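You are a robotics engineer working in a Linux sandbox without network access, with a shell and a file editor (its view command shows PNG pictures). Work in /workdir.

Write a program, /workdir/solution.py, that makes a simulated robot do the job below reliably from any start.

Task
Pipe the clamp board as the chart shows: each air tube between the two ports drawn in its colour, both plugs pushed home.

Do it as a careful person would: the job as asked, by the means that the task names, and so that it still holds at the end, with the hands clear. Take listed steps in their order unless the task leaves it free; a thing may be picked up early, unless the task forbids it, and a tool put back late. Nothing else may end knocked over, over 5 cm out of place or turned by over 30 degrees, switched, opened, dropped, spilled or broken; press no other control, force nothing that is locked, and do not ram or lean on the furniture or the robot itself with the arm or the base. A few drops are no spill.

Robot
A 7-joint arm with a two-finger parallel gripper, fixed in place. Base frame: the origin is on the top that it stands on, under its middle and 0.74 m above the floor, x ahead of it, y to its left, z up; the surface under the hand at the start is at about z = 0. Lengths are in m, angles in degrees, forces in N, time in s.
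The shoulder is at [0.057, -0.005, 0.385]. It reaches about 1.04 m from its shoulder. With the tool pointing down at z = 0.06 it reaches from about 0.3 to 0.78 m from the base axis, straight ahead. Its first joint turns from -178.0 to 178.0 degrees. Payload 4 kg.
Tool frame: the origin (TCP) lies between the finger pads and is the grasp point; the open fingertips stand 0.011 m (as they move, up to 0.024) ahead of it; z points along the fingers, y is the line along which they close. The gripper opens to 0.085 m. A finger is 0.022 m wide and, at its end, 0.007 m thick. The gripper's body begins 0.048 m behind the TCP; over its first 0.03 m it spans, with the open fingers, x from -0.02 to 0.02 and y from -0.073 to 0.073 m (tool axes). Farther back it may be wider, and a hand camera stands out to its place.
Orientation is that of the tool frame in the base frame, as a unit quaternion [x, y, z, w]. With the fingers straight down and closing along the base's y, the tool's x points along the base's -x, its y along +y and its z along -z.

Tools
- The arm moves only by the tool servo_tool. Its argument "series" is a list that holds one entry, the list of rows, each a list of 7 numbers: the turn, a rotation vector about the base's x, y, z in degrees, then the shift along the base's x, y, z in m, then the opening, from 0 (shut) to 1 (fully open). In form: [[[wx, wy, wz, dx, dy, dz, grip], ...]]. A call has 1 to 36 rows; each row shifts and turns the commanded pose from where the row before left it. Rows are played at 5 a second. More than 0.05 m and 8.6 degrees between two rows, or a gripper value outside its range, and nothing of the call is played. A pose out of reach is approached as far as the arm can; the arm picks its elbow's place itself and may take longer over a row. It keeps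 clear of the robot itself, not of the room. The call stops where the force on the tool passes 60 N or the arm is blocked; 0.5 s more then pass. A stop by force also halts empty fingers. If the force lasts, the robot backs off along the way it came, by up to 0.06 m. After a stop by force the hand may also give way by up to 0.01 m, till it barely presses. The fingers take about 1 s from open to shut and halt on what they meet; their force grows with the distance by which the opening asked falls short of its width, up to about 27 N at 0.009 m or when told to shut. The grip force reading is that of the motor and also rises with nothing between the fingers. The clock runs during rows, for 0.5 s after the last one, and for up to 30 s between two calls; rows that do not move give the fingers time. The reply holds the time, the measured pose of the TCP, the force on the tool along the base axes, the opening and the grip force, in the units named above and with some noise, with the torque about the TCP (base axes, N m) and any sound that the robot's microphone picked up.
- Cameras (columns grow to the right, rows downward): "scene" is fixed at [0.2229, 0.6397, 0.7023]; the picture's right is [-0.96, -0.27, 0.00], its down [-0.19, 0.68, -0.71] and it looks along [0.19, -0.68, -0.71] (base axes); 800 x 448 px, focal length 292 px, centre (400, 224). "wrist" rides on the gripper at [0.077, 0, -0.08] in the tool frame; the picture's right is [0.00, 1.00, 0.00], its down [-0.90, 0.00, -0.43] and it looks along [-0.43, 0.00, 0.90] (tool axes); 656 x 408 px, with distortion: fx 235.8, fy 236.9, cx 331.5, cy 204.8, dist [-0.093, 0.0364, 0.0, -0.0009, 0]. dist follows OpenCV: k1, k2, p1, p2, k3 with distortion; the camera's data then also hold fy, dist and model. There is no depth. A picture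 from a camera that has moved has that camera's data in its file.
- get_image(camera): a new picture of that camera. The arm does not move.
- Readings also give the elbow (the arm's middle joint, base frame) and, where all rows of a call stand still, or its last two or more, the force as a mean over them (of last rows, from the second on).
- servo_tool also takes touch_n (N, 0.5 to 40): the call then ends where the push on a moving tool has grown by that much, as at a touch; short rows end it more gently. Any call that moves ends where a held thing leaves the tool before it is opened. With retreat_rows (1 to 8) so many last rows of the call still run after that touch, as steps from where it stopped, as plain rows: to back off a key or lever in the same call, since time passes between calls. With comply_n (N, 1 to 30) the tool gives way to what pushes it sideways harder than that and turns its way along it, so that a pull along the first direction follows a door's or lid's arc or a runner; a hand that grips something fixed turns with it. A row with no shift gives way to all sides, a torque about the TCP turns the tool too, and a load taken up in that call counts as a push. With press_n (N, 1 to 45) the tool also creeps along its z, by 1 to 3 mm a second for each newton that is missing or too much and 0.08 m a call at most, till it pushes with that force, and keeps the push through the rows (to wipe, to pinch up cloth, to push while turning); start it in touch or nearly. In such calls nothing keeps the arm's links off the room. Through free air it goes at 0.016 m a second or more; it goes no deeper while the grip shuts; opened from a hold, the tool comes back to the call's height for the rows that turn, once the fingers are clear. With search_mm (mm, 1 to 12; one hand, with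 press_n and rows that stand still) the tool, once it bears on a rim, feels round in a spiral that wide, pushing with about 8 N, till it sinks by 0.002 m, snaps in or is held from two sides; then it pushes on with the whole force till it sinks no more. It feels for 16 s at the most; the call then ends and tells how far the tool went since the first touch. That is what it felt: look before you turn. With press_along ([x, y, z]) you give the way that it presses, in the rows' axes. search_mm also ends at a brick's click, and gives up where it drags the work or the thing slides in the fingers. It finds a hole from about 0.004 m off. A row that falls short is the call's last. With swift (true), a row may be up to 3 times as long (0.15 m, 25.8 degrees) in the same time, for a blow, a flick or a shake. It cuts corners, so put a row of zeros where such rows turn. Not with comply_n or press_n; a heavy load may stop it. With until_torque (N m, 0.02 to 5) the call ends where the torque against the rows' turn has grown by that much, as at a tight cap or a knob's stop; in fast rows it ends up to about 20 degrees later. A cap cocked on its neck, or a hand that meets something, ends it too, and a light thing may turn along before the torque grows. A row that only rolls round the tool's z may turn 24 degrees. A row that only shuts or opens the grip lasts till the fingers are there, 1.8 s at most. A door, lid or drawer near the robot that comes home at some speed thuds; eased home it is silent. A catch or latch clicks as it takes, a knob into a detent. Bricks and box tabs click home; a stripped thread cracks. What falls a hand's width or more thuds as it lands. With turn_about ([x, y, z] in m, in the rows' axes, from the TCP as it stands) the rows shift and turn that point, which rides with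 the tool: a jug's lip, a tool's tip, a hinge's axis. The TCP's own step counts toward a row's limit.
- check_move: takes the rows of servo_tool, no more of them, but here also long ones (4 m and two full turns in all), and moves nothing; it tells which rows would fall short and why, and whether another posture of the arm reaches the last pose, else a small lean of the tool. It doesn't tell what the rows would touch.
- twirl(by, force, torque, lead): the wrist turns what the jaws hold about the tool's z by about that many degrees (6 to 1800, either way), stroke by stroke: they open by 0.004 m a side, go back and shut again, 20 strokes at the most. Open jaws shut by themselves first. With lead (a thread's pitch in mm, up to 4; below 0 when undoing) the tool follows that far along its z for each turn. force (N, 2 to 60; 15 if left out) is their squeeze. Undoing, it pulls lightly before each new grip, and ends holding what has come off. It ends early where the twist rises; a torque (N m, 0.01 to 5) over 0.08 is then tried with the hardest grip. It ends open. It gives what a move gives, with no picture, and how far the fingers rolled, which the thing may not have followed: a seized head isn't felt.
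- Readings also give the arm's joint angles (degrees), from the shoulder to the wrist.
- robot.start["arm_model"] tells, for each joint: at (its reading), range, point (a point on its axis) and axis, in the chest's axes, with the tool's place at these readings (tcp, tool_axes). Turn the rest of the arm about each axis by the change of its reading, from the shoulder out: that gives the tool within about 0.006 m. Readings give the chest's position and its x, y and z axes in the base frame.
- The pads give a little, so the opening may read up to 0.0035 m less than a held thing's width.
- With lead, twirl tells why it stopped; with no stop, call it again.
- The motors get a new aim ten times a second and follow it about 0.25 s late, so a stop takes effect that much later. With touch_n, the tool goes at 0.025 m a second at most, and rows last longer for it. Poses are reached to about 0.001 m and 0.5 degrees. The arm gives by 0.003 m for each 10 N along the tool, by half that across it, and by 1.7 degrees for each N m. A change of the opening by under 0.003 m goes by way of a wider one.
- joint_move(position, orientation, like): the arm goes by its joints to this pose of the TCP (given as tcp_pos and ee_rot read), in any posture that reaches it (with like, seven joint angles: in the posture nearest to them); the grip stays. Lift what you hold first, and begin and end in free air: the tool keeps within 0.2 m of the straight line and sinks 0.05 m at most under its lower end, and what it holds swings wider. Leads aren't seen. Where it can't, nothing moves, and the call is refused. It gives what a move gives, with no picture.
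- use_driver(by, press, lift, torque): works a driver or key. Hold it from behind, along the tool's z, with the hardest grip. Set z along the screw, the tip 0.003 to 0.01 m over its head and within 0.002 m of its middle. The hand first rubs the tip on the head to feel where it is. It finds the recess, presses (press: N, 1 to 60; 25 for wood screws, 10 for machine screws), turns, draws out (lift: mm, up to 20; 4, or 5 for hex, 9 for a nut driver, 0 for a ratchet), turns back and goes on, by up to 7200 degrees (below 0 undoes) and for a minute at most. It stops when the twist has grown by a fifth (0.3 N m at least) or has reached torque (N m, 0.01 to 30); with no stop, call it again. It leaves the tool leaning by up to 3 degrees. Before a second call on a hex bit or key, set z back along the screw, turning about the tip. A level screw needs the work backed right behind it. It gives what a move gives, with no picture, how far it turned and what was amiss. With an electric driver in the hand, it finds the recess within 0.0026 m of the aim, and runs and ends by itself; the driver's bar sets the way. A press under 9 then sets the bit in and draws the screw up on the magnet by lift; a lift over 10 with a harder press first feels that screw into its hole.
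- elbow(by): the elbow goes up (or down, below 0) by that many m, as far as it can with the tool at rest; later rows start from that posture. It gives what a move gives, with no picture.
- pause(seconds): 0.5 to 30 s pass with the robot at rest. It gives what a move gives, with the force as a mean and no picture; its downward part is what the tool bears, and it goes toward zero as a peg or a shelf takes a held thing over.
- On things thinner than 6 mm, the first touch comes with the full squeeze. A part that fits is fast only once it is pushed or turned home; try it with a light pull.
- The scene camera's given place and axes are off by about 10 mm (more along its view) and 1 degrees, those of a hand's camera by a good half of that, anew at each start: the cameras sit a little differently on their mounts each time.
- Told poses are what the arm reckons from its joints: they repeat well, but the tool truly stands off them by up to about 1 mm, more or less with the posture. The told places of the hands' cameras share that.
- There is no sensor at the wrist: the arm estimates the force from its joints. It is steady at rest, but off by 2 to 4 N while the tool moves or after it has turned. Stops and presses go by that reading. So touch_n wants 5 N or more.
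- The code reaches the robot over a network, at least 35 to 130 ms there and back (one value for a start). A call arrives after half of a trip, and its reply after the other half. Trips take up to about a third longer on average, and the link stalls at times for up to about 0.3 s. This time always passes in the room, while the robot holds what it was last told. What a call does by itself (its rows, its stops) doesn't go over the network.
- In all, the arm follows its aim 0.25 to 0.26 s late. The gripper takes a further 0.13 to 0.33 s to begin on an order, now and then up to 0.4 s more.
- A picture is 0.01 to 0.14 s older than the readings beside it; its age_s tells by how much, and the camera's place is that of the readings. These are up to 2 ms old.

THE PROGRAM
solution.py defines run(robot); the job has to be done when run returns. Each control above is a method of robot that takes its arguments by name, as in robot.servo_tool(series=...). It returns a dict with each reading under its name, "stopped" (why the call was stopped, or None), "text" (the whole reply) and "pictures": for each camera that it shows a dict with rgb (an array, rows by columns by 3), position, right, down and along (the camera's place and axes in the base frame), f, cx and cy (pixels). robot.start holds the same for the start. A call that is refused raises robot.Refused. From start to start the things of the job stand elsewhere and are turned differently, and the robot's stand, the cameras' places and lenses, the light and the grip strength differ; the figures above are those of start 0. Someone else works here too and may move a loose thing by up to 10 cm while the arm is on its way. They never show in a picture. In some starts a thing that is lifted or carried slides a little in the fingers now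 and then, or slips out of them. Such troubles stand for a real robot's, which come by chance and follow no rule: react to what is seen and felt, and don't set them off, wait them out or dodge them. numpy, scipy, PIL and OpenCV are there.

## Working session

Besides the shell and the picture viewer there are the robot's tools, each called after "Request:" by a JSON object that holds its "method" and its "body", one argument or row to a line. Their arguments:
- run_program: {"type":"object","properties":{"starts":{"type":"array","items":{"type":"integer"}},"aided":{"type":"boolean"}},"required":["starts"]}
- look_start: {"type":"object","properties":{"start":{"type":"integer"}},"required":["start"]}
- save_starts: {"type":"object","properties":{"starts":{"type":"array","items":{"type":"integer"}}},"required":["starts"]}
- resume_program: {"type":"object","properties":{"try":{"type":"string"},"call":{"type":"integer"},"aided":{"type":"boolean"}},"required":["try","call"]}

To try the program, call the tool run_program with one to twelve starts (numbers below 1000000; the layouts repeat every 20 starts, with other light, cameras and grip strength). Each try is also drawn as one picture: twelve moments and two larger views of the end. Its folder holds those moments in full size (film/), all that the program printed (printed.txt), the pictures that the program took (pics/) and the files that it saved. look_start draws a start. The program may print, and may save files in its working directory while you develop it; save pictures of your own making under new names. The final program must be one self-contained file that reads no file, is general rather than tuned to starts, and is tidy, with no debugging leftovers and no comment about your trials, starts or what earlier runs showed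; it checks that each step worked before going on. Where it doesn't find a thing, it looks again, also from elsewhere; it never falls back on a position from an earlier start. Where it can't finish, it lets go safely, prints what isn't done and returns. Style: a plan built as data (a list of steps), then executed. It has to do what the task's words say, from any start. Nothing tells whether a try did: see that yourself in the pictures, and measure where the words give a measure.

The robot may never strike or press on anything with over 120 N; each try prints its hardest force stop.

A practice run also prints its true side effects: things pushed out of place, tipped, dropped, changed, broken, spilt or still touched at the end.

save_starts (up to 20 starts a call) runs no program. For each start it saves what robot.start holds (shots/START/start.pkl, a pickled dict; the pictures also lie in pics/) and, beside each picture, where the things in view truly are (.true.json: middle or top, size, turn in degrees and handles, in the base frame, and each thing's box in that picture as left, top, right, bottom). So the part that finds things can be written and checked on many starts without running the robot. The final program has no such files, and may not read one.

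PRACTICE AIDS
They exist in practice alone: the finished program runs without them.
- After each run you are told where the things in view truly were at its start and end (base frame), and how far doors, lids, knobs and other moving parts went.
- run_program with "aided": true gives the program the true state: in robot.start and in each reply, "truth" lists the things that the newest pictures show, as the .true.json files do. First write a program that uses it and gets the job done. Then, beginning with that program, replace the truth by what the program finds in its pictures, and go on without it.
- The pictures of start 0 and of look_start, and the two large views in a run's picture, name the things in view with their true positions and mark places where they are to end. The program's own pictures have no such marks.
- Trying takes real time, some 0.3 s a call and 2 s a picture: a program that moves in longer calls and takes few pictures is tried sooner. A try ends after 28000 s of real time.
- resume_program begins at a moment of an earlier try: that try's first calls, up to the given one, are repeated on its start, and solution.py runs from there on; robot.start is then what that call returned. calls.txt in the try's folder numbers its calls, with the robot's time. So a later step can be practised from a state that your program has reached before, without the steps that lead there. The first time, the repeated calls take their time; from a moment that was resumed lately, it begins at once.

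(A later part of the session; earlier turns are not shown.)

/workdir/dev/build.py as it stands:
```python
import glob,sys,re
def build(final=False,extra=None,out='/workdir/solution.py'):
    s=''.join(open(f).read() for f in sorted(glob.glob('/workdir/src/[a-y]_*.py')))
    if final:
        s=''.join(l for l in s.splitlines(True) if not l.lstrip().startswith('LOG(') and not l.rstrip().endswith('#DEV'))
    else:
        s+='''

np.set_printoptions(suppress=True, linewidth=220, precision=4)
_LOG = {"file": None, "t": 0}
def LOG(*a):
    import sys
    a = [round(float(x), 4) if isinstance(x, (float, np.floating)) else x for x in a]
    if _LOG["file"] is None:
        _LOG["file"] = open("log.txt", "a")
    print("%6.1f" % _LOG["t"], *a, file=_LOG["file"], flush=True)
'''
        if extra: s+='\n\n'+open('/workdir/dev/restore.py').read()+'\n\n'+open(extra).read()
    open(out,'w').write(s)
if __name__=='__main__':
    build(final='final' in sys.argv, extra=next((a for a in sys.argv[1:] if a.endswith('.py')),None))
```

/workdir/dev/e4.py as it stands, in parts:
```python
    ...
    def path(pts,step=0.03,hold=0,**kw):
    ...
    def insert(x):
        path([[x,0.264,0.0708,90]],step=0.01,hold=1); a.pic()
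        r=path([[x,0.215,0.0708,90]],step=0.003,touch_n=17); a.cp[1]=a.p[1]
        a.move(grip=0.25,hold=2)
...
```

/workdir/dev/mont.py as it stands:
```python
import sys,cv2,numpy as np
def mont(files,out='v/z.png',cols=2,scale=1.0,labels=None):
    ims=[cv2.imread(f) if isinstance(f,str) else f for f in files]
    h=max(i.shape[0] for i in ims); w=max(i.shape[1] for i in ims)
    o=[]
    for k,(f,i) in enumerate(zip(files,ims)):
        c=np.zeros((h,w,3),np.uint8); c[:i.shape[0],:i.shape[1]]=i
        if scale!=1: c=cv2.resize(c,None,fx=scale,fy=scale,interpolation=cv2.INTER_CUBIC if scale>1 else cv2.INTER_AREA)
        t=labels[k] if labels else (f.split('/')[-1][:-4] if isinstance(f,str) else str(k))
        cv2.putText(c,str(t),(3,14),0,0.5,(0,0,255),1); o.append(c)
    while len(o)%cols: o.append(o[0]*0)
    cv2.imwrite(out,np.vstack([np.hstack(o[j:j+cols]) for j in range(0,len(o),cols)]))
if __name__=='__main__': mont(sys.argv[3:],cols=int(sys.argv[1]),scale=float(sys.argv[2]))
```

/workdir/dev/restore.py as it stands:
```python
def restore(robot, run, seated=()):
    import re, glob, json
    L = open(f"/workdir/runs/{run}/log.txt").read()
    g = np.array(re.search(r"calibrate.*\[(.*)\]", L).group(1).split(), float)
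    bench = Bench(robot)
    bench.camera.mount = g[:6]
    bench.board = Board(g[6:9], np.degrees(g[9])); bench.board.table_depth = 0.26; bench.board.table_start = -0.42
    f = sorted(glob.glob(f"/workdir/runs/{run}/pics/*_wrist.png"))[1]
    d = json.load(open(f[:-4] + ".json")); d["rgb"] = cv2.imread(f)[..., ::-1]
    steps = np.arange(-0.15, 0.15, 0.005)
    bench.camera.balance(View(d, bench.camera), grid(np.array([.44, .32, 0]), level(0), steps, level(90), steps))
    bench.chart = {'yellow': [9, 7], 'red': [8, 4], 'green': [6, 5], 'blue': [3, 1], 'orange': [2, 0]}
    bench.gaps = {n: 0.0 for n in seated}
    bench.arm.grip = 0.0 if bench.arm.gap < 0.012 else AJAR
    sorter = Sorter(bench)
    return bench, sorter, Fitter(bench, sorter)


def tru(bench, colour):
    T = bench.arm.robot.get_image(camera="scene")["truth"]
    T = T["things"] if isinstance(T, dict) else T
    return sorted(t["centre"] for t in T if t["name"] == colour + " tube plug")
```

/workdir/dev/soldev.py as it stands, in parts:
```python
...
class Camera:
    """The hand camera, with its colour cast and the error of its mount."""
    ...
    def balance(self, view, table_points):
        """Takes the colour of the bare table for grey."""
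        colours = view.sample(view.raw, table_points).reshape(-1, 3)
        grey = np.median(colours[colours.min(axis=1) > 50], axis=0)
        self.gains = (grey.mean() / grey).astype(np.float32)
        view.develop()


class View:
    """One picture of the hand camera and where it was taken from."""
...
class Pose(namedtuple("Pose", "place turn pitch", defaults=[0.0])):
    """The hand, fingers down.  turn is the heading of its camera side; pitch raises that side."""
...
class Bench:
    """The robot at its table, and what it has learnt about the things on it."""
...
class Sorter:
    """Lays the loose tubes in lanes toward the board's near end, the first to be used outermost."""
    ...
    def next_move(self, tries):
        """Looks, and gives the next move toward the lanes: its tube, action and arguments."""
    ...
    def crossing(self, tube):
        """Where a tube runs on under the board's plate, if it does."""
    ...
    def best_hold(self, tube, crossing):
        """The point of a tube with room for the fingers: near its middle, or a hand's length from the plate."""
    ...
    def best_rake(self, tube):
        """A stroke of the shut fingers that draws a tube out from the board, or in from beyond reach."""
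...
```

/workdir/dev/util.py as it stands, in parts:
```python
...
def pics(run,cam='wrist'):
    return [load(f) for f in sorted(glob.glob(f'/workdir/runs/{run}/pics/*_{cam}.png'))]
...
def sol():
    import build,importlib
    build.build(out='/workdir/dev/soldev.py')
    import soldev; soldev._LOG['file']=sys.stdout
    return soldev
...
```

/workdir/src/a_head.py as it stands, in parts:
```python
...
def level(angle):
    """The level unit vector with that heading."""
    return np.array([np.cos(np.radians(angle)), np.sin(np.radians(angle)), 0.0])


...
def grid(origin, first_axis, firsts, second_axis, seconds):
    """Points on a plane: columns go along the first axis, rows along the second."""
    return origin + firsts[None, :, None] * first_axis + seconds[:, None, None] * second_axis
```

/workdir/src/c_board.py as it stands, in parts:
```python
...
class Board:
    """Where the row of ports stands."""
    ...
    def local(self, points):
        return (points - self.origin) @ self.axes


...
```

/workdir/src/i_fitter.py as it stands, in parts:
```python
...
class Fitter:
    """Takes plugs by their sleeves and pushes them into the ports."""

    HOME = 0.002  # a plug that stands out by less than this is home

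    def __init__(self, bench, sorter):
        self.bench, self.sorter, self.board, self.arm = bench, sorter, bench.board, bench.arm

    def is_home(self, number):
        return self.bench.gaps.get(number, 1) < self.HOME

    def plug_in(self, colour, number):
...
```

```bash
cd /workdir; grep -v "      at" runs/015_start5/log.txt | cut -c1-150 | grep -v option | head -120
```

```text
 305.8 move yellow held 0.2 from -0.0239 0.2201 to -0.024 0.17 0.2236
 331.0 move orange held 0.2 from -0.1157 0.0724 to -0.164 0.03 0.0741
 346.6 PLUG IN yellow 9
 363.6 move yellow held 0.2 from -0.0233 0.2216 to 0.056 0.25 0.2236
 386.4 plug yellow [0.2476 0.2074 0.0038] [ 0.9889 -0.1478 -0.0127] 0.0
 395.2 TROUBLE Plugging the yellow tube into port 10 a move stopped: stopped in row 18: the held thing left the tool; the commanded pose is now the me
 398.0 PLUG IN yellow 9
 415.8 move yellow held 0.2 from 0.1802 0.1772 to 0.056 0.25 0.2236
 439.5 plug yellow [0.2502 0.216  0.005 ] [ 0.998  -0.0473  0.0426] 0.0
 454.4 in hand [-0.0001  0.0009  0.    ] [-0.9997  0.0232  0.0034] 0.006
 457.5 depth 0.0065
 460.9 depth 0.0139 snap
 464.0 inspect yellow 9 [ 0.0001 -0.0013 -0.    ] 0.0026
 464.0 PLUG IN yellow 7
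 469.0 tail yellow [0.2023 0.2255 0.004 ] 165.9992 0.416
 477.3 plug yellow [0.2044 0.2259 0.0037] [-0.9695  0.2449 -0.0081] 0.0
 490.9 in hand [-0.0001  0.001  -0.    ] [-0.9998  0.0188 -0.0016] 0.0023
 494.0 depth 0.0043
 496.5 depth 0.0137 snap
 499.3 inspect yellow 7 [-0.0001 -0.001  -0.    ] 0.0006
 499.3 PLUG IN red 8
 517.5 plug red [0.137  0.187  0.0042] [ 0.9971  0.076  -0.0082] 0.0
 533.0 in hand [0.0001 0.0009 0.    ] [-0.9995  0.0309 -0.006 ] 0.0046
 536.1 depth 0.0044
 539.5 depth 0.0137 snap
 543.0 inspect red 8 [ 0.0001 -0.0013 -0.    ] 0.0
 543.0 PLUG IN red 4
 548.0 tail red [0.1734 0.2227 0.004 ] 168.579 0.412
 557.0 plug red [0.1751 0.2213 0.0034] [-0.9808  0.1939 -0.0229] 0.0
 573.5 in hand [-0.0008  0.0005  0.    ] [-1.     -0.0008  0.001 ] 0.0079
 576.5 depth 0.0061
 578.8 depth 0.0136 snap
 581.8 inspect red 4 [-0.0001 -0.0014 -0.    ] 0.0
 581.8 PLUG IN green 6
 597.5 move green held 0.2 from -0.0972 0.1481 to -0.019 0.175 0.1862
 620.4 plug green [0.1764 0.1822 0.004 ] [ 0.9955 -0.0948  0.0021] 0.0
 634.6 in hand [ 0.0005  0.0008 -0.    ] [-0.9999  0.0164  0.0038] 0.0098
 637.7 depth 0.0045
 640.2 depth 0.0138 snap
 643.2 inspect green 6 [-0.0002 -0.0018 -0.    ] 0.0
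 643.2 PLUG IN green 5
 647.9 tail green [0.0608 0.2199 0.004 ] 172.3306 0.4
 657.7 plug green [0.0633 0.2188 0.0038] [-0.9937  0.1108 -0.0154] 0.0
 669.9 in hand [0.0006 0.0007 0.    ] [-0.9995  0.032  -0.0047] 0.0094
 672.9 depth 0.0044
 675.4 depth 0.014 snap
 678.4 inspect green 5 [ 0.0001 -0.0013 -0.    ] 0.0
 678.4 PLUG IN blue 3
 700.5 move blue held 0.2 from -0.1285 0.1133 to -0.104 0.09 0.1862
 725.7 plug blue [0.0927 0.1881 0.0057] [0.9983 0.0369 0.0459] 0.0
 737.2 in hand [-0.0014  0.0011  0.    ] [-0.9995  0.0321  0.0022] 0.0057
 740.4 depth 0.0064
 742.5 depth 0.0134 snap
 745.5 inspect blue 3 [-0.0002 -0.0014 -0.    ] 0.0058
 745.5 PLUG IN blue 1
 750.6 tail blue [-0.0799  0.2133  0.004 ] 169.1401 0.428
 759.3 plug blue [-0.0798  0.2133  0.0034] [-0.9793  0.202  -0.0104] 0.0
 775.7 in hand [-0.0002  0.0007  0.    ] [-0.9999  0.0123 -0.0073] 0.0052
 778.8 depth 0.0065
 781.1 depth 0.014 snap
 784.0 inspect blue 1 [-0.0001 -0.0015 -0.    ] 0.0038
 784.0 PLUG IN orange 2
 801.9 move orange held 0.2 from -0.1673 0.0737 to -0.169 0.025 0.1862
 832.2 plug orange [0.0287 0.1841 0.0044] [ 0.9991  0.0431 -0.0025] 0.0
 847.4 in hand [-0.0002  0.0011  0.    ] [-0.9991  0.0413  0.0027] 0.0046
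 850.4 depth 0.0066
 852.6 depth 0.014 snap
 855.6 inspect orange 2 [ 0.0001 -0.0011 -0.    ] 0.0013
 855.6 PLUG IN orange 0
 860.7 tail orange [-0.1077  0.2179  0.004 ] 168.5613 0.424
 875.7 plug orange [-0.1071  0.2164  0.0033] [-0.9823  0.1844 -0.0337] 0.0005
 890.3 in hand [-0.0003  0.0009 -0.    ] [-0.9999  0.0108 -0.0081] 0.0033
 893.4 depth 0.0067
 895.6 depth 0.0139 snap
 898.6 inspect orange 0 [ 0.0001 -0.0012 -0.    ] 0.0006
 901.5 inspect blue 1 [ 0.0001 -0.0015  0.    ] 0.0036
 901.5 inspect orange 0 [ 0.0002 -0.0008 -0.    ] 0.0014
 903.8 inspect red 4 [-0.0001 -0.0016 -0.    ] 0.0
 903.8 inspect green 5 [ 0.0001 -0.0017  0.    ] 0.0029
 903.8 inspect blue 3 [-0.0001 -0.0019  0.    ] 0.0058
 903.8 inspect orange 2 [ 0.0002 -0.0013 -0.    ] 0.0028
 905.8 inspect yellow 7 [-0.0004 -0.0014 -0.    ] 0.0029
 905.8 inspect green 6 [-0.0001 -0.0015 -0.    ] 0.0
 907.5 inspect yellow 9 [ 0.0001 -0.0017  0.    ] 0.0022
 907.5 inspect red 8 [ 0.0004 -0.0018 -0.    ] 0.0
```

```bash
cd /workdir && grep option runs/015_start5/log.txt | head -4 | cut -c1-150; sed -i 's/HOME = 0.002 /HOME = 0.0005 /' src/i_fitter.py; cat > dev/off.py <<'E'
import sys; sys.path.insert(0,'/workdir/dev')
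from util import *
import re,time
S=sol()
def bench_for(run,k=0,seated=()):
    L=open(f'/workdir/runs/{run}/log.txt').read()
    g=np.array(re.search(r"calibrate.*\[(.*)\]", L).group(1).split(), float)
    B=S.Bench.__new__(S.Bench); B.camera=cam=S.Camera(None); cam.mount=g[:6]; B.board=b=S.Board(g[6:9],np.degrees(g[9])); b.table_depth=.26; b.table_start=-.428
    P=pics(run); v=S.View([p for p in P if p['position'][2]>.5][0],cam); st=np.arange(-.15,.15,.005); cam.balance(v,S.grid(np.array([.44,.32,0]),S.level(0),st,S.level(90),st))
    B.chart={'yellow': [9, 7], 'red': [8, 4], 'green': [6, 5], 'blue': [3, 1], 'orange': [2, 0]}; B.gaps={n:0 for n in seated}
    B.arm=type('A',(),{'pose':S.Pose(np.zeros(3),0)})()
    sv=[p for p in P if abs(p['position'][2]-.32)<.01 and int(p['file'].split('/')[-1].split('_')[0])>=k][:2]; B.views=[S.View(p,cam) for p in sv]
    import itertools; it=itertools.cycle(B.views); B.look_from=lambda pose: next(it)
    return B
if __name__=='__main__':
    for a in sys.argv[1:]:
        run,k=a.split(':'); B=bench_for(run,int(k)); so=S.Sorter(B); t=time.time(); m=so.next_move([])
        print(run,m and (m[0].colour,m[1].__name__),round(time.time()-t,1))
        for c,tb in B.tubes.items():
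            if so.best_hold(tb,so.crossing(tb)) is None:
                r=so.best_rake(tb); print('   rake',c,r and [(B.board.local(p.place),round(p.turn),p.pitch) for p in r])
E
python3 dev/off.py 009_start14:0 009_start15:0 009_start17:0 009_start17:115 | cut -c1-170
```

```text
 296.6    option yellow len 0.396 [-0.2242  0.2199 -0.0236  0.2192  0.1722  0.2024] cost -0.4472 50 [] None
 296.6    option orange len 0.396 [-0.3157  0.0658 -0.1154  0.0727  0.0807  0.0651] cost -0.1482 50 [] None
 319.2    option orange len 0.396 [-0.3158  0.0656 -0.1155  0.0728  0.0807  0.0671] cost -0.1482 50 [] None
 350.9    option yellow len 0.396 [-0.2241  0.2282 -0.0237  0.2212  0.1722  0.2078] cost -0.4472 50 [] None
   0.0    option blue len 0.4 [ 0.2814  0.0775  0.4707  0.0166  0.6638 -0.0309] cost -0.223 None [] None
   0.0    option green len 0.396 [0.1746 0.2176 0.3713 0.1811 0.566  0.1603] cost -0.2977 50 [] None
   0.0    option orange len 0.4 [0.244  0.1319 0.4324 0.0678 0.625  0.0177] cost -0.1482 44 [] None
   0.0    option red len 0.396 [-0.2023  0.226  -0.0072  0.1797  0.1869  0.1505] cost -0.3725 50 [] None
   0.0    option yellow len 0.396 [-0.1766  0.0025  0.0236 -0.0042  0.2196  0.0038] cost 7.7023 None ['red'] None
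009_start14 ('red', 'move_tube') 0.4
   rake blue [(array([0.4063, 0.0201, 0.0263]), 90, -15), (array([0.4063, 0.0728, 0.0268]), 90, -15)]
   rake yellow [(array([-0.0565, -0.0067,  0.0263]), 90, -35), (array([-0.0565,  0.0851,  0.0268]), 90, -35)]
   0.0    option green len 0.396 [0.3433 0.17   0.5298 0.0984 0.7209 0.0566] cost 17.777 18 ['red', 'yellow'] None
   0.0    option red len 0.396 [-0.2892  0.1172 -0.0919  0.1502  0.0979  0.1993] cost -0.3725 80 [] None
   0.0    option blue len 0.2 [ 0.2844  0.0594  0.3786  0.0272  0.4661 -0.0198] cost 7.7771 None ['red', 'yellow'] [0.7703 0.1796 0.0042]
   0.0    option orange len 0.396 [0.1652 0.0652 0.364  0.0897 0.545  0.1644] cost -0.1482 50 [] None
   0.0    option yellow len 0.4 [-0.2006  0.1048 -0.006   0.1443  0.1896  0.1804] cost -0.4472 58 [] None
009_start15 ('yellow', 'move_tube') 0.3
   rake blue [(array([0.3713, 0.0167, 0.0267]), 90, -25), (array([0.3713, 0.0763, 0.0272]), 90, -25)]
   0.0    option orange len 0.4 [0.2948 0.1278 0.4935 0.1187 0.6922 0.1191] cost 9.8518 32 [] None
   0.0    option yellow len 0.232 [ 0.002  -0.0187  0.1157  0.0066  0.2316  0.0172] cost -0.4472 None [] None
   0.0    option blue len 0.396 [0.257  0.1001 0.45   0.045  0.6427 0.0067] cost -0.223 24 [] None
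   0.0    option red len 0.396 [-0.0985  0.0563  0.1012  0.0373  0.2976  0.0323] cost -0.3725 16 [] None
   0.0    option green len 0.396 [0.3751 0.2072 0.5353 0.0893 0.7268 0.0505] cost -0.2977 None [] None
009_start17 ('red', 'move_tube') 0.4
   rake yellow [(array([0.1915, 0.0091, 0.0263]), 90, -35), (array([0.1915, 0.0843, 0.0268]), 90, -35)]
   rake green [(array([0.4688, 0.1475, 0.0263]), 29, 15), (array([0.3991, 0.1082, 0.0268]), 29, 15)]
   0.0    option orange len 0.396 [0.2958 0.1276 0.496  0.1185 0.6922 0.1192] cost 17.7023 32 ['yellow'] None
   0.0    option yellow len 0.248 [-0.0227 -0.0202  0.0546  0.076   0.1485  0.1547] cost -0.4472 28 [] [0.2142 0.1798 0.0047]
   0.0    option green len 0.396 [0.375  0.2071 0.5351 0.0892 0.7265 0.0504] cost -0.2977 None [] None
009_start17 ('yellow', 'free_tube') 0.3
   rake green [(array([0.4687, 0.1474, 0.0263]), 29, 15), (array([0.399 , 0.1081, 0.0268]), 29, 15)]
```

```bash
cd /workdir && python3 dev/build.py
```

```text
(no output)
```

Request:
{"method": "run_program", "body": {
  "starts": [20,22,23,24,26,30,31,33,34,35,36,37]
}}

```text
start 20: the program ran to its end; ended at 802 s after 522 calls; force stops 0; side effects: none; picture: runs/016_start20/film.png
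truly, at the start (base frame, m): green air tube middle [0.719, 0.417, 0.004]; green tube plug middle [0.906, 0.407, 0.005], turned -38.0 degrees; green tube plug middle [0.533, 0.434, 0.005], turned 62.0 degrees; red air tube middle [0.178, 0.395, 0.004]; red tube plug middle [0.358, 0.442, 0.005], turned -72.0 degrees; red tube plug middle [-0.005, 0.355, 0.005], turned 97.0 degrees; orange air tube middle [0.777, 0.334, 0.006]; orange tube plug middle [0.949, 0.27, 0.005], turned 76.0 degrees; orange tube plug middle [0.628, 0.442, 0.006], turned 166.0 degrees; yellow air tube middle [0.306, 0.275, 0.004]; yellow tube plug middle [0.492, 0.253, 0.005], turned -92.0 degrees; yellow tube plug middle [0.122, 0.306, 0.005], turned 77.0 degrees; blue air tube middle [0.636, 0.347, 0.004]; blue tube plug middle [0.819, 0.385, 0.005], turned -66.0 degrees; blue tube plug middle [0.451, 0.318, 0.005], turned 87.0 degrees
truly, at the end (base frame, m): green air tube middle [0.559, 0.338, 0.045]; green tube plug middle [0.59, 0.238, 0.05], turned -178.0 degrees; green tube plug middle [0.53, 0.238, 0.05], turned 178.0 degrees; red air tube middle [0.59, 0.326, 0.043]; red tube plug middle [0.69, 0.238, 0.05], turned -180.0 degrees; red tube plug middle [0.49, 0.238, 0.05], turned 179.0 degrees; orange air tube middle [0.335, 0.333, 0.047]; orange tube plug middle [0.41, 0.238, 0.05], turned -180.0 degrees; orange tube plug middle [0.26, 0.238, 0.05], turned -180.0 degrees; yellow air tube middle [0.68, 0.335, 0.04]; yellow tube plug middle [0.73, 0.238, 0.05], turned 77.0 degrees; yellow tube plug middle [0.63, 0.238, 0.05], turned -2.0 degrees; blue air tube middle [0.395, 0.336, 0.046]; blue tube plug middle [0.45, 0.238, 0.05], turned 180.0 degrees; blue tube plug middle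 [0.34, 0.238, 0.05], turned -180.0 degrees
All tubes are plugged in as the chart shows.

start 22: the program ran to its end; ended at 776 s after 499 calls; force stops 0; side effects: none; picture: runs/016_start22/film.png
truly, at the start (base frame, m): green air tube middle [0.603, 0.409, 0.004]; green tube plug middle [0.789, 0.389, 0.005], turned -92.0 degrees; green tube plug middle [0.418, 0.437, 0.005], turned 78.0 degrees; red air tube middle [0.302, 0.347, 0.004]; red tube plug middle [0.481, 0.4, 0.005], turned -71.0 degrees; red tube plug middle [0.12, 0.302, 0.005], turned 98.0 degrees; orange air tube middle [0.625, 0.265, 0.004]; orange tube plug middle [0.812, 0.256, 0.005], turned -75.0 degrees; orange tube plug middle [0.439, 0.283, 0.005], turned 61.0 degrees; yellow air tube middle [0.18, 0.25, 0.004]; yellow tube plug middle [0.367, 0.257, 0.005], turned -83.0 degrees; yellow tube plug middle [-0.007, 0.252, 0.005], turned 86.0 degrees; blue air tube middle [0.735, 0.219, 0.006]; blue tube plug middle [0.906, 0.146, 0.005], turned 59.0 degrees; blue tube plug middle [0.58, 0.321, 0.005], turned 141.0 degrees
truly, at the end (base frame, m): green air tube middle [0.559, 0.338, 0.045]; green tube plug middle [0.59, 0.238, 0.05], turned -171.0 degrees; green tube plug middle [0.53, 0.238, 0.05], turned 178.0 degrees; red air tube middle [0.59, 0.326, 0.042]; red tube plug middle [0.69, 0.238, 0.05], turned 20.0 degrees; red tube plug middle [0.49, 0.238, 0.05], turned -4.0 degrees; orange air tube middle [0.335, 0.333, 0.045]; orange tube plug middle [0.41, 0.238, 0.05], turned -180.0 degrees; orange tube plug middle [0.26, 0.238, 0.05], turned 180.0 degrees; yellow air tube middle [0.679, 0.336, 0.039]; yellow tube plug middle [0.73, 0.238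, 0.05], turned -180.0 degrees; yellow tube plug middle [0.63, 0.238, 0.05], turned -179.0 degrees; blue air tube middle [0.395, 0.336, 0.04]; blue tube plug middle [0.45, 0.238, 0.05], turned -140.0 degrees; blue tube plug middle [0.34, 0.238, 0.05], turned 178.0 degrees
All tubes are plugged in as the chart shows.

start 23: the program ran to its end; ended at 780 s after 504 calls; force stops 0; side effects: none; picture: runs/016_start23/film.png
truly, at the start (base frame, m): green air tube middle [0.629, 0.317, 0.004]; green tube plug middle [0.815, 0.335, 0.005], turned -81.0 degrees; green tube plug middle [0.442, 0.306, 0.005], turned 89.0 degrees; red air tube middle [0.166, 0.344, 0.004]; red tube plug middle [0.352, 0.365, 0.005], turned -80.0 degrees; red tube plug middle [-0.02, 0.33, 0.005], turned 88.0 degrees; orange air tube middle [0.648, 0.364, 0.004]; orange tube plug middle [0.835, 0.375, 0.005], turned -82.0 degrees; orange tube plug middle [0.461, 0.362, 0.005], turned 87.0 degrees; yellow air tube middle [0.352, 0.389, 0.004]; yellow tube plug middle [0.538, 0.406, 0.005], turned -80.0 degrees; yellow tube plug middle [0.165, 0.38, 0.005], turned 89.0 degrees; blue air tube middle [0.739, 0.209, 0.004]; blue tube plug middle [0.924, 0.176, 0.005], turned -97.0 degrees; blue tube plug middle [0.557, 0.25, 0.005], turned 75.0 degrees
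truly, at the end (base frame, m): green air tube middle [0.558, 0.338, 0.044]; green tube plug middle [0.59, 0.238, 0.05], turned 180.0 degrees; green tube plug middle [0.53, 0.238, 0.05], turned 179.0 degrees; red air tube middle [0.59, 0.326, 0.042]; red tube plug middle [0.69, 0.238, 0.05], turned -83.0 degrees; red tube plug middle [0.49, 0.238, 0.05], turned 176.0 degrees; orange air tube middle [0.335, 0.333, 0.042]; orange tube plug middle [0.41, 0.238, 0.05], turned 1.0 degrees; orange tube plug middle [0.26, 0.238, 0.05], turned 0.0 degrees; yellow air tube middle [0.68, 0.335, 0.038]; yellow tube plug middle [0.73, 0.238, 0.05], turned 1.0 degrees; yellow tube plug middle [0.63, 0.238, 0.05], turned 0.0 degrees; blue air tube middle [0.395, 0.335, 0.038]; blue tube plug middle [0.45, 0.238, 0.05], turned -153.0 degrees; blue tube plug middle [0.34, 0.238, 0.05], turned 176.0 degrees
Plugging the green tube into port 6: a move stopped: stopped in row 10: the held thing left the tool; the commanded pose is now the measured one.
All tubes are plugged in as the chart shows.

start 24: the program ran to its end; ended at 940 s after 656 calls; force stops 0; side effects: none; picture: runs/016_start24/film.png
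truly, at the start (base frame, m): green air tube middle [0.723, 0.426, 0.004]; green tube plug middle [0.91, 0.426, 0.005], turned -86.0 degrees; green tube plug middle [0.536, 0.434, 0.005], turned 84.0 degrees; red air tube middle [0.217, 0.437, 0.004]; red tube plug middle [0.404, 0.449, 0.005], turned -83.0 degrees; red tube plug middle [0.03, 0.434, 0.005], turned 85.0 degrees; orange air tube middle [0.73, 0.281, 0.004]; orange tube plug middle [0.906, 0.346, 0.005], turned -59.0 degrees; orange tube plug middle [0.552, 0.222, 0.005], turned 104.0 degrees; yellow air tube middle [0.266, 0.256, 0.004]; yellow tube plug middle [0.453, 0.241, 0.005], turned -90.0 degrees; yellow tube plug middle [0.081, 0.28, 0.005], turned 79.0 degrees; blue air tube middle [0.735, 0.233, 0.006]; blue tube plug middle [0.911, 0.179, 0.005], turned -99.0 degrees; blue tube plug middle [0.585, 0.337, 0.005], turned 49.0 degrees
truly, at the end (base frame, m): green air tube middle [0.558, 0.338, 0.047]; green tube plug middle [0.59, 0.238, 0.05], turned 180.0 degrees; green tube plug middle [0.53, 0.238, 0.05], turned -179.0 degrees; red air tube middle [0.59, 0.327, 0.045]; red tube plug middle [0.69, 0.238, 0.05], turned 164.0 degrees; red tube plug middle [0.49, 0.238, 0.05], turned -4.0 degrees; orange air tube middle [0.726, 0.285, 0.004]; orange tube plug middle [0.903, 0.345, 0.005], turned -72.0 degrees; orange tube plug middle [0.547, 0.232, 0.005], turned 107.0 degrees; yellow air tube middle [0.679, 0.336, 0.041]; yellow tube plug middle [0.73, 0.238, 0.05], turned 180.0 degrees; yellow tube plug middle [0.63, 0.238, 0.05], turned -180.0 degrees; blue air tube middle [0.395, 0.336, 0.04]; blue tube plug middle [0.45, 0.238, 0.05], turned -146.0 degrees; blue tube plug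 middle [0.34, 0.238, 0.05], turned 177.0 degrees
e the plug.
Plugging the orange tube into port 3: there is no room to take the plug.
Plugging the orange tube into port 3: there is no room to take the plug.
Plugging the orange tube into port 1: there is no room to take the plug.
Plugging the orange tube into port 1: there is no room to take the plug.
Plugging the orange tube into port 1: there is no room to take the plug.
Plugging the orange tube into port 1: there is no room to take the plug.
Plugging the orange tube into port 1: there is no room to take the plug.
Plugging the orange tube into port 1: there is no room to take the plug.
Plugging the orange tube into port 3: the fingers did not close on one tube.
Plugging the orange tube into port 3: the fingers did not close on one tube.
Plugging the orange tube into port 3: the fingers did not close on one tube.
Plugging the orange tube into port 3: the fingers did not close on one tube.
Plugging the orange tube into port 3: the fingers did not close on one tube.
Plugging the orange tube into port 3: the fingers did not close on one tube.
Plugging the orange tube into port 1: the fingers did not close on one tube.
Plugging the orange tube into port 1: the fingers did not close on one tube.
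Plugging the orange tube into port 1: the fingers did not close on one tube.
Plugging the orange tube into port 1: the fingers did not close on one tube.
Plugging the orange tube into port 1: the fingers did not close on one tube.
Plugging the orange tube into port 1: the fingers did not close on one tube.
Plugging the orange tube into port 3: the fingers did not close on one tube.
Plugging the orange tube into port 3: the fingers did not close on one tube.
Plugging the orange tube into port 3: the fingers did not close on one tube.
Plugging the orange tube into port 3: the fingers did not close on one tube.
Plugging the orange tube into port 3: the fingers did not close on one tube.
Plugging the orange tube into port 3: the fingers did not close on one tube.
Plugging the orange tube into port 1: the fingers did not close on one tube.
Plugging the orange tube into port 1: the fingers did not close on one tube.
Plugging the orange tube into port 1: the fingers did not close on one tube.
Plugging the orange tube into port 1: the fingers did not close on one tube.
Plugging the orange tube into port 1: the fingers did not close on one tube.
Plugging the orange tube into port 1: the fingers did not close on one tube.
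Not done: orange tube at port 3, orange tube at port 1.

start 26: the program ran to its end; ended at 739 s after 502 calls; force stops 0; side effects: none; picture: runs/016_start26/film.png
truly, at the start (base frame, m): green air tube middle [0.696, 0.445, 0.004]; green tube plug middle [0.882, 0.461, 0.005], turned -81.0 degrees; green tube plug middle [0.509, 0.436, 0.005], turned 89.0 degrees; red air tube middle [0.26, 0.435, 0.004]; red tube plug middle [0.447, 0.434, 0.005], turned -87.0 degrees; red tube plug middle [0.073, 0.444, 0.005], turned 82.0 degrees; orange air tube middle [0.778, 0.328, 0.004]; orange tube plug middle [0.962, 0.297, 0.005], turned -95.0 degrees; orange tube plug middle [0.595, 0.367, 0.005], turned 74.0 degrees; yellow air tube middle [0.296, 0.307, 0.004]; yellow tube plug middle [0.47, 0.376, 0.005], turned -64.0 degrees; yellow tube plug middle [0.119, 0.245, 0.005], turned 105.0 degrees; blue air tube middle [0.637, 0.248, 0.004]; blue tube plug middle [0.823, 0.225, 0.005], turned -94.0 degrees; blue tube plug middle [0.453, 0.28, 0.005], turned 79.0 degrees
truly, at the end (base frame, m): green air tube middle [0.558, 0.338, 0.045]; green tube plug middle [0.59, 0.238, 0.05], turned -180.0 degrees; green tube plug middle [0.53, 0.238, 0.05], turned -179.0 degrees; red air tube middle [0.59, 0.326, 0.043]; red tube plug middle [0.69, 0.238, 0.05], turned 2.0 degrees; red tube plug middle [0.49, 0.238, 0.05], turned -1.0 degrees; orange air tube middle [0.335, 0.333, 0.045]; orange tube plug middle [0.41, 0.238, 0.05], turned 2.0 degrees; orange tube plug middle [0.26, 0.238, 0.05], turned 0.0 degrees; yellow air tube middle [0.68, 0.336, 0.037]; yellow tube plug middle [0.73, 0.238, 0.05], turned -170.0 degrees; yellow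 tube plug middle [0.63, 0.238, 0.05], turned 179.0 degrees; blue air tube middle [0.394, 0.336, 0.042]; blue tube plug middle [0.45, 0.238, 0.05], turned 180.0 degrees; blue tube plug middle [0.34, 0.238, 0.05], turned -180.0 degrees
All tubes are plugged in as the chart shows.

start 30: the program ran to its end; ended at 751 s after 491 calls; force stops 0; side effects: none; picture: runs/016_start30/film.png
truly, at the start (base frame, m): green air tube middle [0.691, 0.454, 0.004]; green tube plug middle [0.878, 0.46, 0.005], turned -84.0 degrees; green tube plug middle [0.504, 0.456, 0.005], turned 86.0 degrees; red air tube middle [0.178, 0.344, 0.004]; red tube plug middle [0.362, 0.31, 0.005], turned -97.0 degrees; red tube plug middle [-0.005, 0.385, 0.005], turned 72.0 degrees; orange air tube middle [0.637, 0.393, 0.004]; orange tube plug middle [0.824, 0.389, 0.005], turned -87.0 degrees; orange tube plug middle [0.451, 0.406, 0.005], turned 83.0 degrees; yellow air tube middle [0.303, 0.247, 0.004]; yellow tube plug middle [0.49, 0.258, 0.005], turned -82.0 degrees; yellow tube plug middle [0.116, 0.243, 0.005], turned 87.0 degrees; blue air tube middle [0.713, 0.308, 0.004]; blue tube plug middle [0.899, 0.331, 0.005], turned -80.0 degrees; blue tube plug middle [0.527, 0.292, 0.005], turned 93.0 degrees
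truly, at the end (base frame, m): green air tube middle [0.559, 0.338, 0.045]; green tube plug middle [0.59, 0.238, 0.05], turned -4.0 degrees; green tube plug middle [0.53, 0.238, 0.05], turned 179.0 degrees; red air tube middle [0.59, 0.326, 0.043]; red tube plug middle [0.69, 0.238, 0.05], turned 10.0 degrees; red tube plug middle [0.49, 0.238, 0.05], turned -1.0 degrees; orange air tube middle [0.335, 0.333, 0.046]; orange tube plug middle [0.41, 0.238, 0.05], turned 180.0 degrees; orange tube plug middle [0.26, 0.238, 0.05], turned -179.0 degrees; yellow air tube middle [0.68, 0.336, 0.04]; yellow tube plug middle [0.73, 0.238, 0.05], turned 2.0 degrees; yellow tube plug middle [0.63, 0.238, 0.05], turned -1.0 degrees; blue air tube middle [0.395, 0.336, 0.045]; blue tube plug middle [0.45, 0.238, 0.05], turned 180.0 degrees; blue tube plug middle [0.34, 0.238, 0.05], turned -179.0 degrees
All tubes are plugged in as the chart shows.

start 31: the program ran to its end; ended at 881 s after 571 calls; force stops 0; side effects: none; picture: runs/016_start31/film.png
truly, at the start (base frame, m): green air tube middle [0.645, 0.426, 0.004]; green tube plug middle [0.832, 0.429, 0.005], turned -85.0 degrees; green tube plug middle [0.458, 0.431, 0.005], turned 85.0 degrees; red air tube middle [0.184, 0.312, 0.004]; red tube plug middle [0.361, 0.252, 0.005], turned -105.0 degrees; red tube plug middle [0.01, 0.379, 0.005], turned 63.0 degrees; orange air tube middle [0.698, 0.299, 0.004]; orange tube plug middle [0.882, 0.263, 0.005], turned -96.0 degrees; orange tube plug middle [0.516, 0.343, 0.005], turned 73.0 degrees; yellow air tube middle [0.298, 0.245, 0.004]; yellow tube plug middle [0.483, 0.218, 0.005], turned -94.0 degrees; yellow tube plug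 middle [0.114, 0.281, 0.005], turned 75.0 degrees; blue air tube middle [0.695, 0.256, 0.004]; blue tube plug middle [0.879, 0.223, 0.005], turned -97.0 degrees; blue tube plug middle [0.513, 0.297, 0.005], turned 75.0 degrees
truly, at the end (base frame, m): green air tube middle [0.559, 0.338, 0.046]; green tube plug middle [0.59, 0.238, 0.05], turned -179.0 degrees; green tube plug middle [0.53, 0.238, 0.05], turned 180.0 degrees; red air tube middle [0.59, 0.326, 0.044]; red tube plug middle [0.69, 0.238, 0.05], turned -18.0 degrees; red tube plug middle [0.49, 0.238, 0.05], turned -179.0 degrees; orange air tube middle [0.335, 0.333, 0.043]; orange tube plug middle [0.41, 0.238, 0.05], turned -179.0 degrees; orange tube plug middle [0.26, 0.238, 0.05], turned 179.0 degrees; yellow air tube middle [0.679, 0.336, 0.042]; yellow tube plug middle [0.73, 0.238, 0.05], turned 179.0 degrees; yellow tube plug middle [0.63, 0.238, 0.05], turned -179.0 degrees; blue air tube middle [0.395, 0.336, 0.04]; blue tube plug middle [0.45, 0.238, 0.05], turned -48.0 degrees; blue tube plug middle [0.34, 0.238, 0.05], turned 178.0 degrees
Plugging the red tube into port 5: a move stopped: stopped in row 10: the held thing left the tool; the commanded pose is now the measured one.
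Plugging the red tube into port 5: a move stopped: stopped in row 10: the held thing left the tool; the commanded pose is now the measured one.
Plugging the blue tube into port 4: a move stopped: stopped in row 17: the held thing left the tool; the commanded pose is now the measured one.
Plugging the blue tube into port 4: a move stopped: stopped in row 11: the held thing left the tool; the commanded pose is now the measured one.
All tubes are plugged in as the chart shows.

start 33: the program ran to its end; ended at 801 s after 521 calls; force stops 0; side effects: none; picture: runs/016_start33/film.png
truly, at the start (base frame, m): green air tube middle [0.647, 0.429, 0.004]; green tube plug middle [0.834, 0.421, 0.005], turned -89.0 degrees; green tube plug middle [0.461, 0.445, 0.005], turned 81.0 degrees; red air tube middle [0.183, 0.344, 0.004]; red tube plug middle [0.362, 0.397, 0.005], turned -71.0 degrees; red tube plug middle [0.001, 0.3, 0.005], turned 98.0 degrees; orange air tube middle [0.707, 0.247, 0.004]; orange tube plug middle [0.894, 0.235, 0.005], turned -89.0 degrees; orange tube plug middle [0.521, 0.266, 0.005], turned 80.0 degrees; yellow air tube middle [0.305, 0.317, 0.004]; yellow tube plug middle [0.485, 0.367, 0.005], turned -70.0 degrees; yellow tube plug middle [0.123, 0.275, 0.005], turned 99.0 degrees; blue air tube middle [0.65, 0.332, 0.004]; blue tube plug middle [0.463, 0.337, 0.005], turned 87.0 degrees
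truly, at the end (base frame, m): green air tube middle [0.56, 0.338, 0.05]; green tube plug middle [0.59, 0.238, 0.05], turned 180.0 degrees; green tube plug middle [0.53, 0.238, 0.05], turned -180.0 degrees; red air tube middle [0.59, 0.327, 0.047]; red tube plug middle [0.69, 0.238, 0.05], turned -180.0 degrees; red tube plug middle [0.49, 0.238, 0.05], turned 180.0 degrees; orange air tube middle [0.334, 0.333, 0.048]; orange tube plug middle [0.41, 0.238, 0.05], turned -180.0 degrees; orange tube plug middle [0.26, 0.238, 0.05], turned -180.0 degrees; yellow air tube middle [0.679, 0.337, 0.042]; yellow tube plug middle [0.73, 0.238, 0.05], turned -180.0 degrees; yellow tube plug middle [0.63, 0.238, 0.05], turned -179.0 degrees; blue air tube middle [0.395, 0.335, 0.043]; blue tube plug middle [0.45, 0.238, 0.05], turned 156.0 degrees; blue tube plug middle [0.34, 0.238, 0.05], turned 0.0 degrees
All tubes are plugged in as the chart shows.

start 34: the program ran to its end; ended at 1207 s after 893 calls; force stops 0; side effects: none; picture: runs/016_start34/film.png
truly, at the start (base frame, m): green air tube middle [0.629, 0.415, 0.004]; green tube plug middle [0.815, 0.392, 0.005], turned -93.0 degrees; green tube plug middle [0.445, 0.445, 0.005], turned 77.0 degrees; red air tube middle [0.252, 0.414, 0.004]; red tube plug middle [0.436, 0.383, 0.005], turned -97.0 degrees; red tube plug middle [0.069, 0.454, 0.005], turned 72.0 degrees; orange air tube middle [0.692, 0.301, 0.004]; orange tube plug middle [0.872, 0.252, 0.005], turned -101.0 degrees; orange tube plug middle [0.514, 0.358, 0.005], turned 69.0 degrees; yellow air tube middle [0.281, 0.229, 0.004]; yellow tube plug middle [0.468, 0.234, 0.005], turned -84.0 degrees; yellow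 tube plug middle [0.094, 0.232, 0.005], turned 85.0 degrees; blue air tube middle [0.729, 0.251, 0.004]; blue tube plug middle [0.91, 0.203, 0.005], turned -102.0 degrees; blue tube plug middle [0.551, 0.306, 0.005], turned 71.0 degrees
truly, at the end (base frame, m): green air tube middle [0.558, 0.338, 0.046]; green tube plug middle [0.59, 0.238, 0.05], turned 180.0 degrees; green tube plug middle [0.53, 0.238, 0.05], turned 180.0 degrees; red air tube middle [0.59, 0.326, 0.044]; red tube plug middle [0.69, 0.238, 0.05], turned -179.0 degrees; red tube plug middle [0.49, 0.238, 0.05], turned 179.0 degrees; orange air tube middle [0.1, 0.287, 0.004]; orange tube plug middle [0.285, 0.301, 0.005], turned 97.0 degrees; orange tube plug middle [-0.086, 0.298, 0.005], turned -91.0 degrees; yellow air tube middle [0.68, 0.336, 0.04]; yellow tube plug middle [0.73, 0.238, 0.05], turned 1.0 degrees; yellow tube plug middle [0.63, 0.238, 0.05], turned 1.0 degrees; blue air tube middle [0.11, 0.301, 0.004]; blue tube plug middle [0.292, 0.323, 0.005], turned 105.0 degrees; blue tube plug middle [-0.07, 0.336, 0.005], turned -106.0 degrees
he orange tube into port 3: there is no room to take the plug.
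Plugging the orange tube into port 3: there is no room to take the plug.
Plugging the orange tube into port 3: there is no room to take the plug.
Plugging the orange tube into port 1: there is no room to take the plug.
Plugging the orange tube into port 1: there is no room to take the plug.
Plugging the orange tube into port 1: there is no room to take the plug.
Plugging the orange tube into port 1: there is no room to take the plug.
Plugging the orange tube into port 1: there is no room to take the plug.
Plugging the orange tube into port 1: there is no room to take the plug.
Plugging the blue tube into port 4: the tube's tail is out of reach.
Plugging the blue tube into port 4: the tube's tail is out of reach.
Plugging the blue tube into port 4: the tube's tail is out of reach.
Plugging the blue tube into port 4: the tube's tail is out of reach.
Plugging the blue tube into port 4: the tube's tail is out of reach.
Plugging the blue tube into port 4: the tube's tail is out of reach.
Plugging the blue tube into port 2: the fingers did not close on one tube.
Plugging the blue tube into port 2: the fingers did not close on one tube.
Plugging the blue tube into port 2: the fingers did not close on one tube.
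Plugging the blue tube into port 2: the fingers did not close on one tube.
Plugging the blue tube into port 2: the fingers did not close on one tube.
Plugging the blue tube into port 2: the fingers did not close on one tube.
Plugging the blue tube into port 2: the fingers did not close on one tube.
Plugging the blue tube into port 2: the fingers did not close on one tube.
Plugging the blue tube into port 2: the fingers did not close on one tube.
Plugging the blue tube into port 2: the fingers did not close on one tube.
Plugging the blue tube into port 2: the fingers did not close on one tube.
Plugging the blue tube into port 2: the fingers did not close on one tube.
Plugging the orange tube into port 1: the fingers did not close on one tube.
Plugging the orange tube into port 1: the fingers did not close on one tube.
Plugging the orange tube into port 1: the fingers did not close on one tube.
Plugging the orange tube into port 1: the fingers did not close on one tube.
Plugging the orange tube into port 1: the fingers did not close on one tube.
Plugging the orange tube into port 1: the fingers did not close on one tube.
Not done: blue tube at port 2, orange tube at port 3, orange tube at port 1.

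start 35: the program ran to its end; ended at 1008 s after 650 calls; force stops 0; side effects: none; picture: runs/016_start35/film.png
truly, at the start (base frame, m): green air tube middle [0.787, 0.335, 0.004]; green tube plug middle [0.968, 0.29, 0.005], turned 43.0 degrees; green tube plug middle [0.611, 0.397, 0.005], turned -80.0 degrees; red air tube middle [0.166, 0.385, 0.004]; red tube plug middle [0.348, 0.428, 0.005], turned -66.0 degrees; red tube plug middle [-0.018, 0.352, 0.005], turned 95.0 degrees; orange air tube middle [0.619, 0.328, 0.006]; orange tube plug middle [0.794, 0.39, 0.006], turned 132.0 degrees; orange tube plug middle [0.436, 0.298, 0.005], turned -84.0 degrees; yellow air tube middle [0.253, 0.376, 0.004]; yellow tube plug middle [0.437, 0.408, 0.005], turned -64.0 degrees; yellow tube plug middle [0.07, 0.34, 0.005], turned 101.0 degrees; blue air tube middle [0.719, 0.204, 0.004]; blue tube plug middle [0.553, 0.285, 0.005], turned 72.0 degrees
truly, at the end (base frame, m): green air tube middle [0.559, 0.338, 0.048]; green tube plug middle [0.59, 0.238, 0.05], turned 180.0 degrees; green tube plug middle [0.53, 0.238, 0.05], turned -180.0 degrees; red air tube middle [0.59, 0.326, 0.045]; red tube plug middle [0.69, 0.238, 0.05], turned -180.0 degrees; red tube plug middle [0.49, 0.238, 0.05], turned -180.0 degrees; orange air tube middle [0.335, 0.333, 0.048]; orange tube plug middle [0.41, 0.238, 0.05], turned -180.0 degrees; orange tube plug middle [0.26, 0.238, 0.05], turned -180.0 degrees; yellow air tube middle [0.68, 0.336, 0.04]; yellow tube plug middle [0.73, 0.238, 0.05], turned -172.0 degrees; yellow tube plug middle [0.63, 0.238, 0.05], turned 180.0 degrees; blue air tube middle [0.393, 0.336, 0.04]; blue tube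 plug middle [0.45, 0.238, 0.05], turned -123.0 degrees; blue tube plug middle [0.34, 0.238, 0.05], turned -179.0 degrees
All tubes are plugged in as the chart shows.

start 36: the program ran to its end; ended at 901 s after 582 calls; force stops 0; side effects: none; picture: runs/016_start36/film.png
truly, at the start (base frame, m): green air tube middle [0.685, 0.439, 0.004]; green tube plug middle [0.871, 0.423, 0.005], turned -91.0 degrees; green tube plug middle [0.499, 0.463, 0.005], turned 79.0 degrees; red air tube middle [0.251, 0.396, 0.004]; red tube plug middle [0.436, 0.372, 0.005], turned -94.0 degrees; red tube plug middle [0.067, 0.428, 0.005], turned 74.0 degrees; orange air tube middle [0.777, 0.327, 0.004]; orange tube plug middle [0.962, 0.302, 0.005], turned -93.0 degrees; orange tube plug middle [0.592, 0.36, 0.005], turned 76.0 degrees; yellow air tube middle [0.172, 0.232, 0.004]; yellow tube plug middle [0.359, 0.226, 0.005], turned -87.0 degrees; yellow tube plug middle [-0.014, 0.246, 0.005], turned 82.0 degrees; blue air tube middle [0.68, 0.221, 0.004]; blue tube plug middle [0.862, 0.179, 0.005], turned -100.0 degrees; blue tube plug middle [0.5, 0.271, 0.005], turned 72.0 degrees
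truly, at the end (base frame, m): green air tube middle [0.56, 0.337, 0.046]; green tube plug middle [0.59, 0.238, 0.05], turned 179.0 degrees; green tube plug middle [0.53, 0.238, 0.05], turned -177.0 degrees; red air tube middle [0.59, 0.326, 0.043]; red tube plug middle [0.69, 0.238, 0.05], turned 180.0 degrees; red tube plug middle [0.49, 0.238, 0.05], turned -11.0 degrees; orange air tube middle [0.335, 0.333, 0.044]; orange tube plug middle [0.41, 0.238, 0.05], turned -179.0 degrees; orange tube plug middle [0.26, 0.238, 0.05], turned 179.0 degrees; yellow air tube middle [0.68, 0.336, 0.04]; yellow tube plug middle [0.73, 0.238, 0.05], turned 178.0 degrees; yellow tube plug middle [0.63, 0.238, 0.05], turned -171.0 degrees; blue air tube middle [0.395, 0.336, 0.041]; blue tube plug middle [0.45, 0.238, 0.05], turned -177.0 degrees; blue tube plug middle [0.34, 0.238, 0.05], turned -180.0 degrees
All tubes are plugged in as the chart shows.

start 37: the program ran to its end; ended at 34 s after 42 calls; force stops 0; side effects: none; picture: runs/016_start37/film.png
truly, at the start (base frame, m): green air tube middle [0.796, 0.334, 0.006]; green tube plug middle [0.973, 0.283, 0.005], turned 68.0 degrees; green tube plug middle [0.641, 0.432, 0.005], turned 137.0 degrees; red air tube middle [0.357, 0.271, 0.004]; red tube plug middle [0.544, 0.264, 0.005], turned -89.0 degrees; red tube plug middle [0.171, 0.286, 0.005], turned 80.0 degrees; orange air tube middle [0.752, 0.351, 0.004]; orange tube plug middle [0.938, 0.351, 0.005], turned -92.0 degrees; orange tube plug middle [0.565, 0.356, 0.005], turned 75.0 degrees; yellow air tube middle [0.301, 0.205, 0.007]; yellow tube plug middle [0.479, 0.247, 0.005], turned 96.0 degrees; yellow tube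 plug middle [0.15, 0.109, 0.026], turned -43.0 degrees; blue air tube middle [0.707, 0.28, 0.004]; blue tube plug middle [0.89, 0.24, 0.005], turned -99.0 degrees; blue tube plug middle [0.526, 0.327, 0.005], turned 73.0 degrees
truly, at the end (base frame, m): green air tube middle [0.796, 0.334, 0.006]; green tube plug middle [0.973, 0.283, 0.005], turned 68.0 degrees; green tube plug middle [0.641, 0.432, 0.005], turned 137.0 degrees; red air tube middle [0.357, 0.271, 0.004]; red tube plug middle [0.544, 0.264, 0.005], turned -89.0 degrees; red tube plug middle [0.171, 0.286, 0.005], turned 80.0 degrees; orange air tube middle [0.752, 0.351, 0.004]; orange tube plug middle [0.938, 0.351, 0.005], turned -92.0 degrees; orange tube plug middle [0.565, 0.356, 0.005], turned 75.0 degrees; yellow air tube middle [0.301, 0.205, 0.007]; yellow tube plug middle [0.479, 0.247, 0.005], turned 96.0 degrees; yellow tube plug middle [0.15, 0.109, 0.026], turned -43.0 degrees; blue air tube middle [0.707, 0.28, 0.004]; blue tube plug middle [0.89, 0.24, 0.005], turned -99.0 degrees; blue tube plug middle [0.526, 0.327, 0.005], turned 73.0 degrees
Reading the chart: the chart could not be read.
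Reading the chart: the chart could not be read.
Not done: no tube is plugged in.
```

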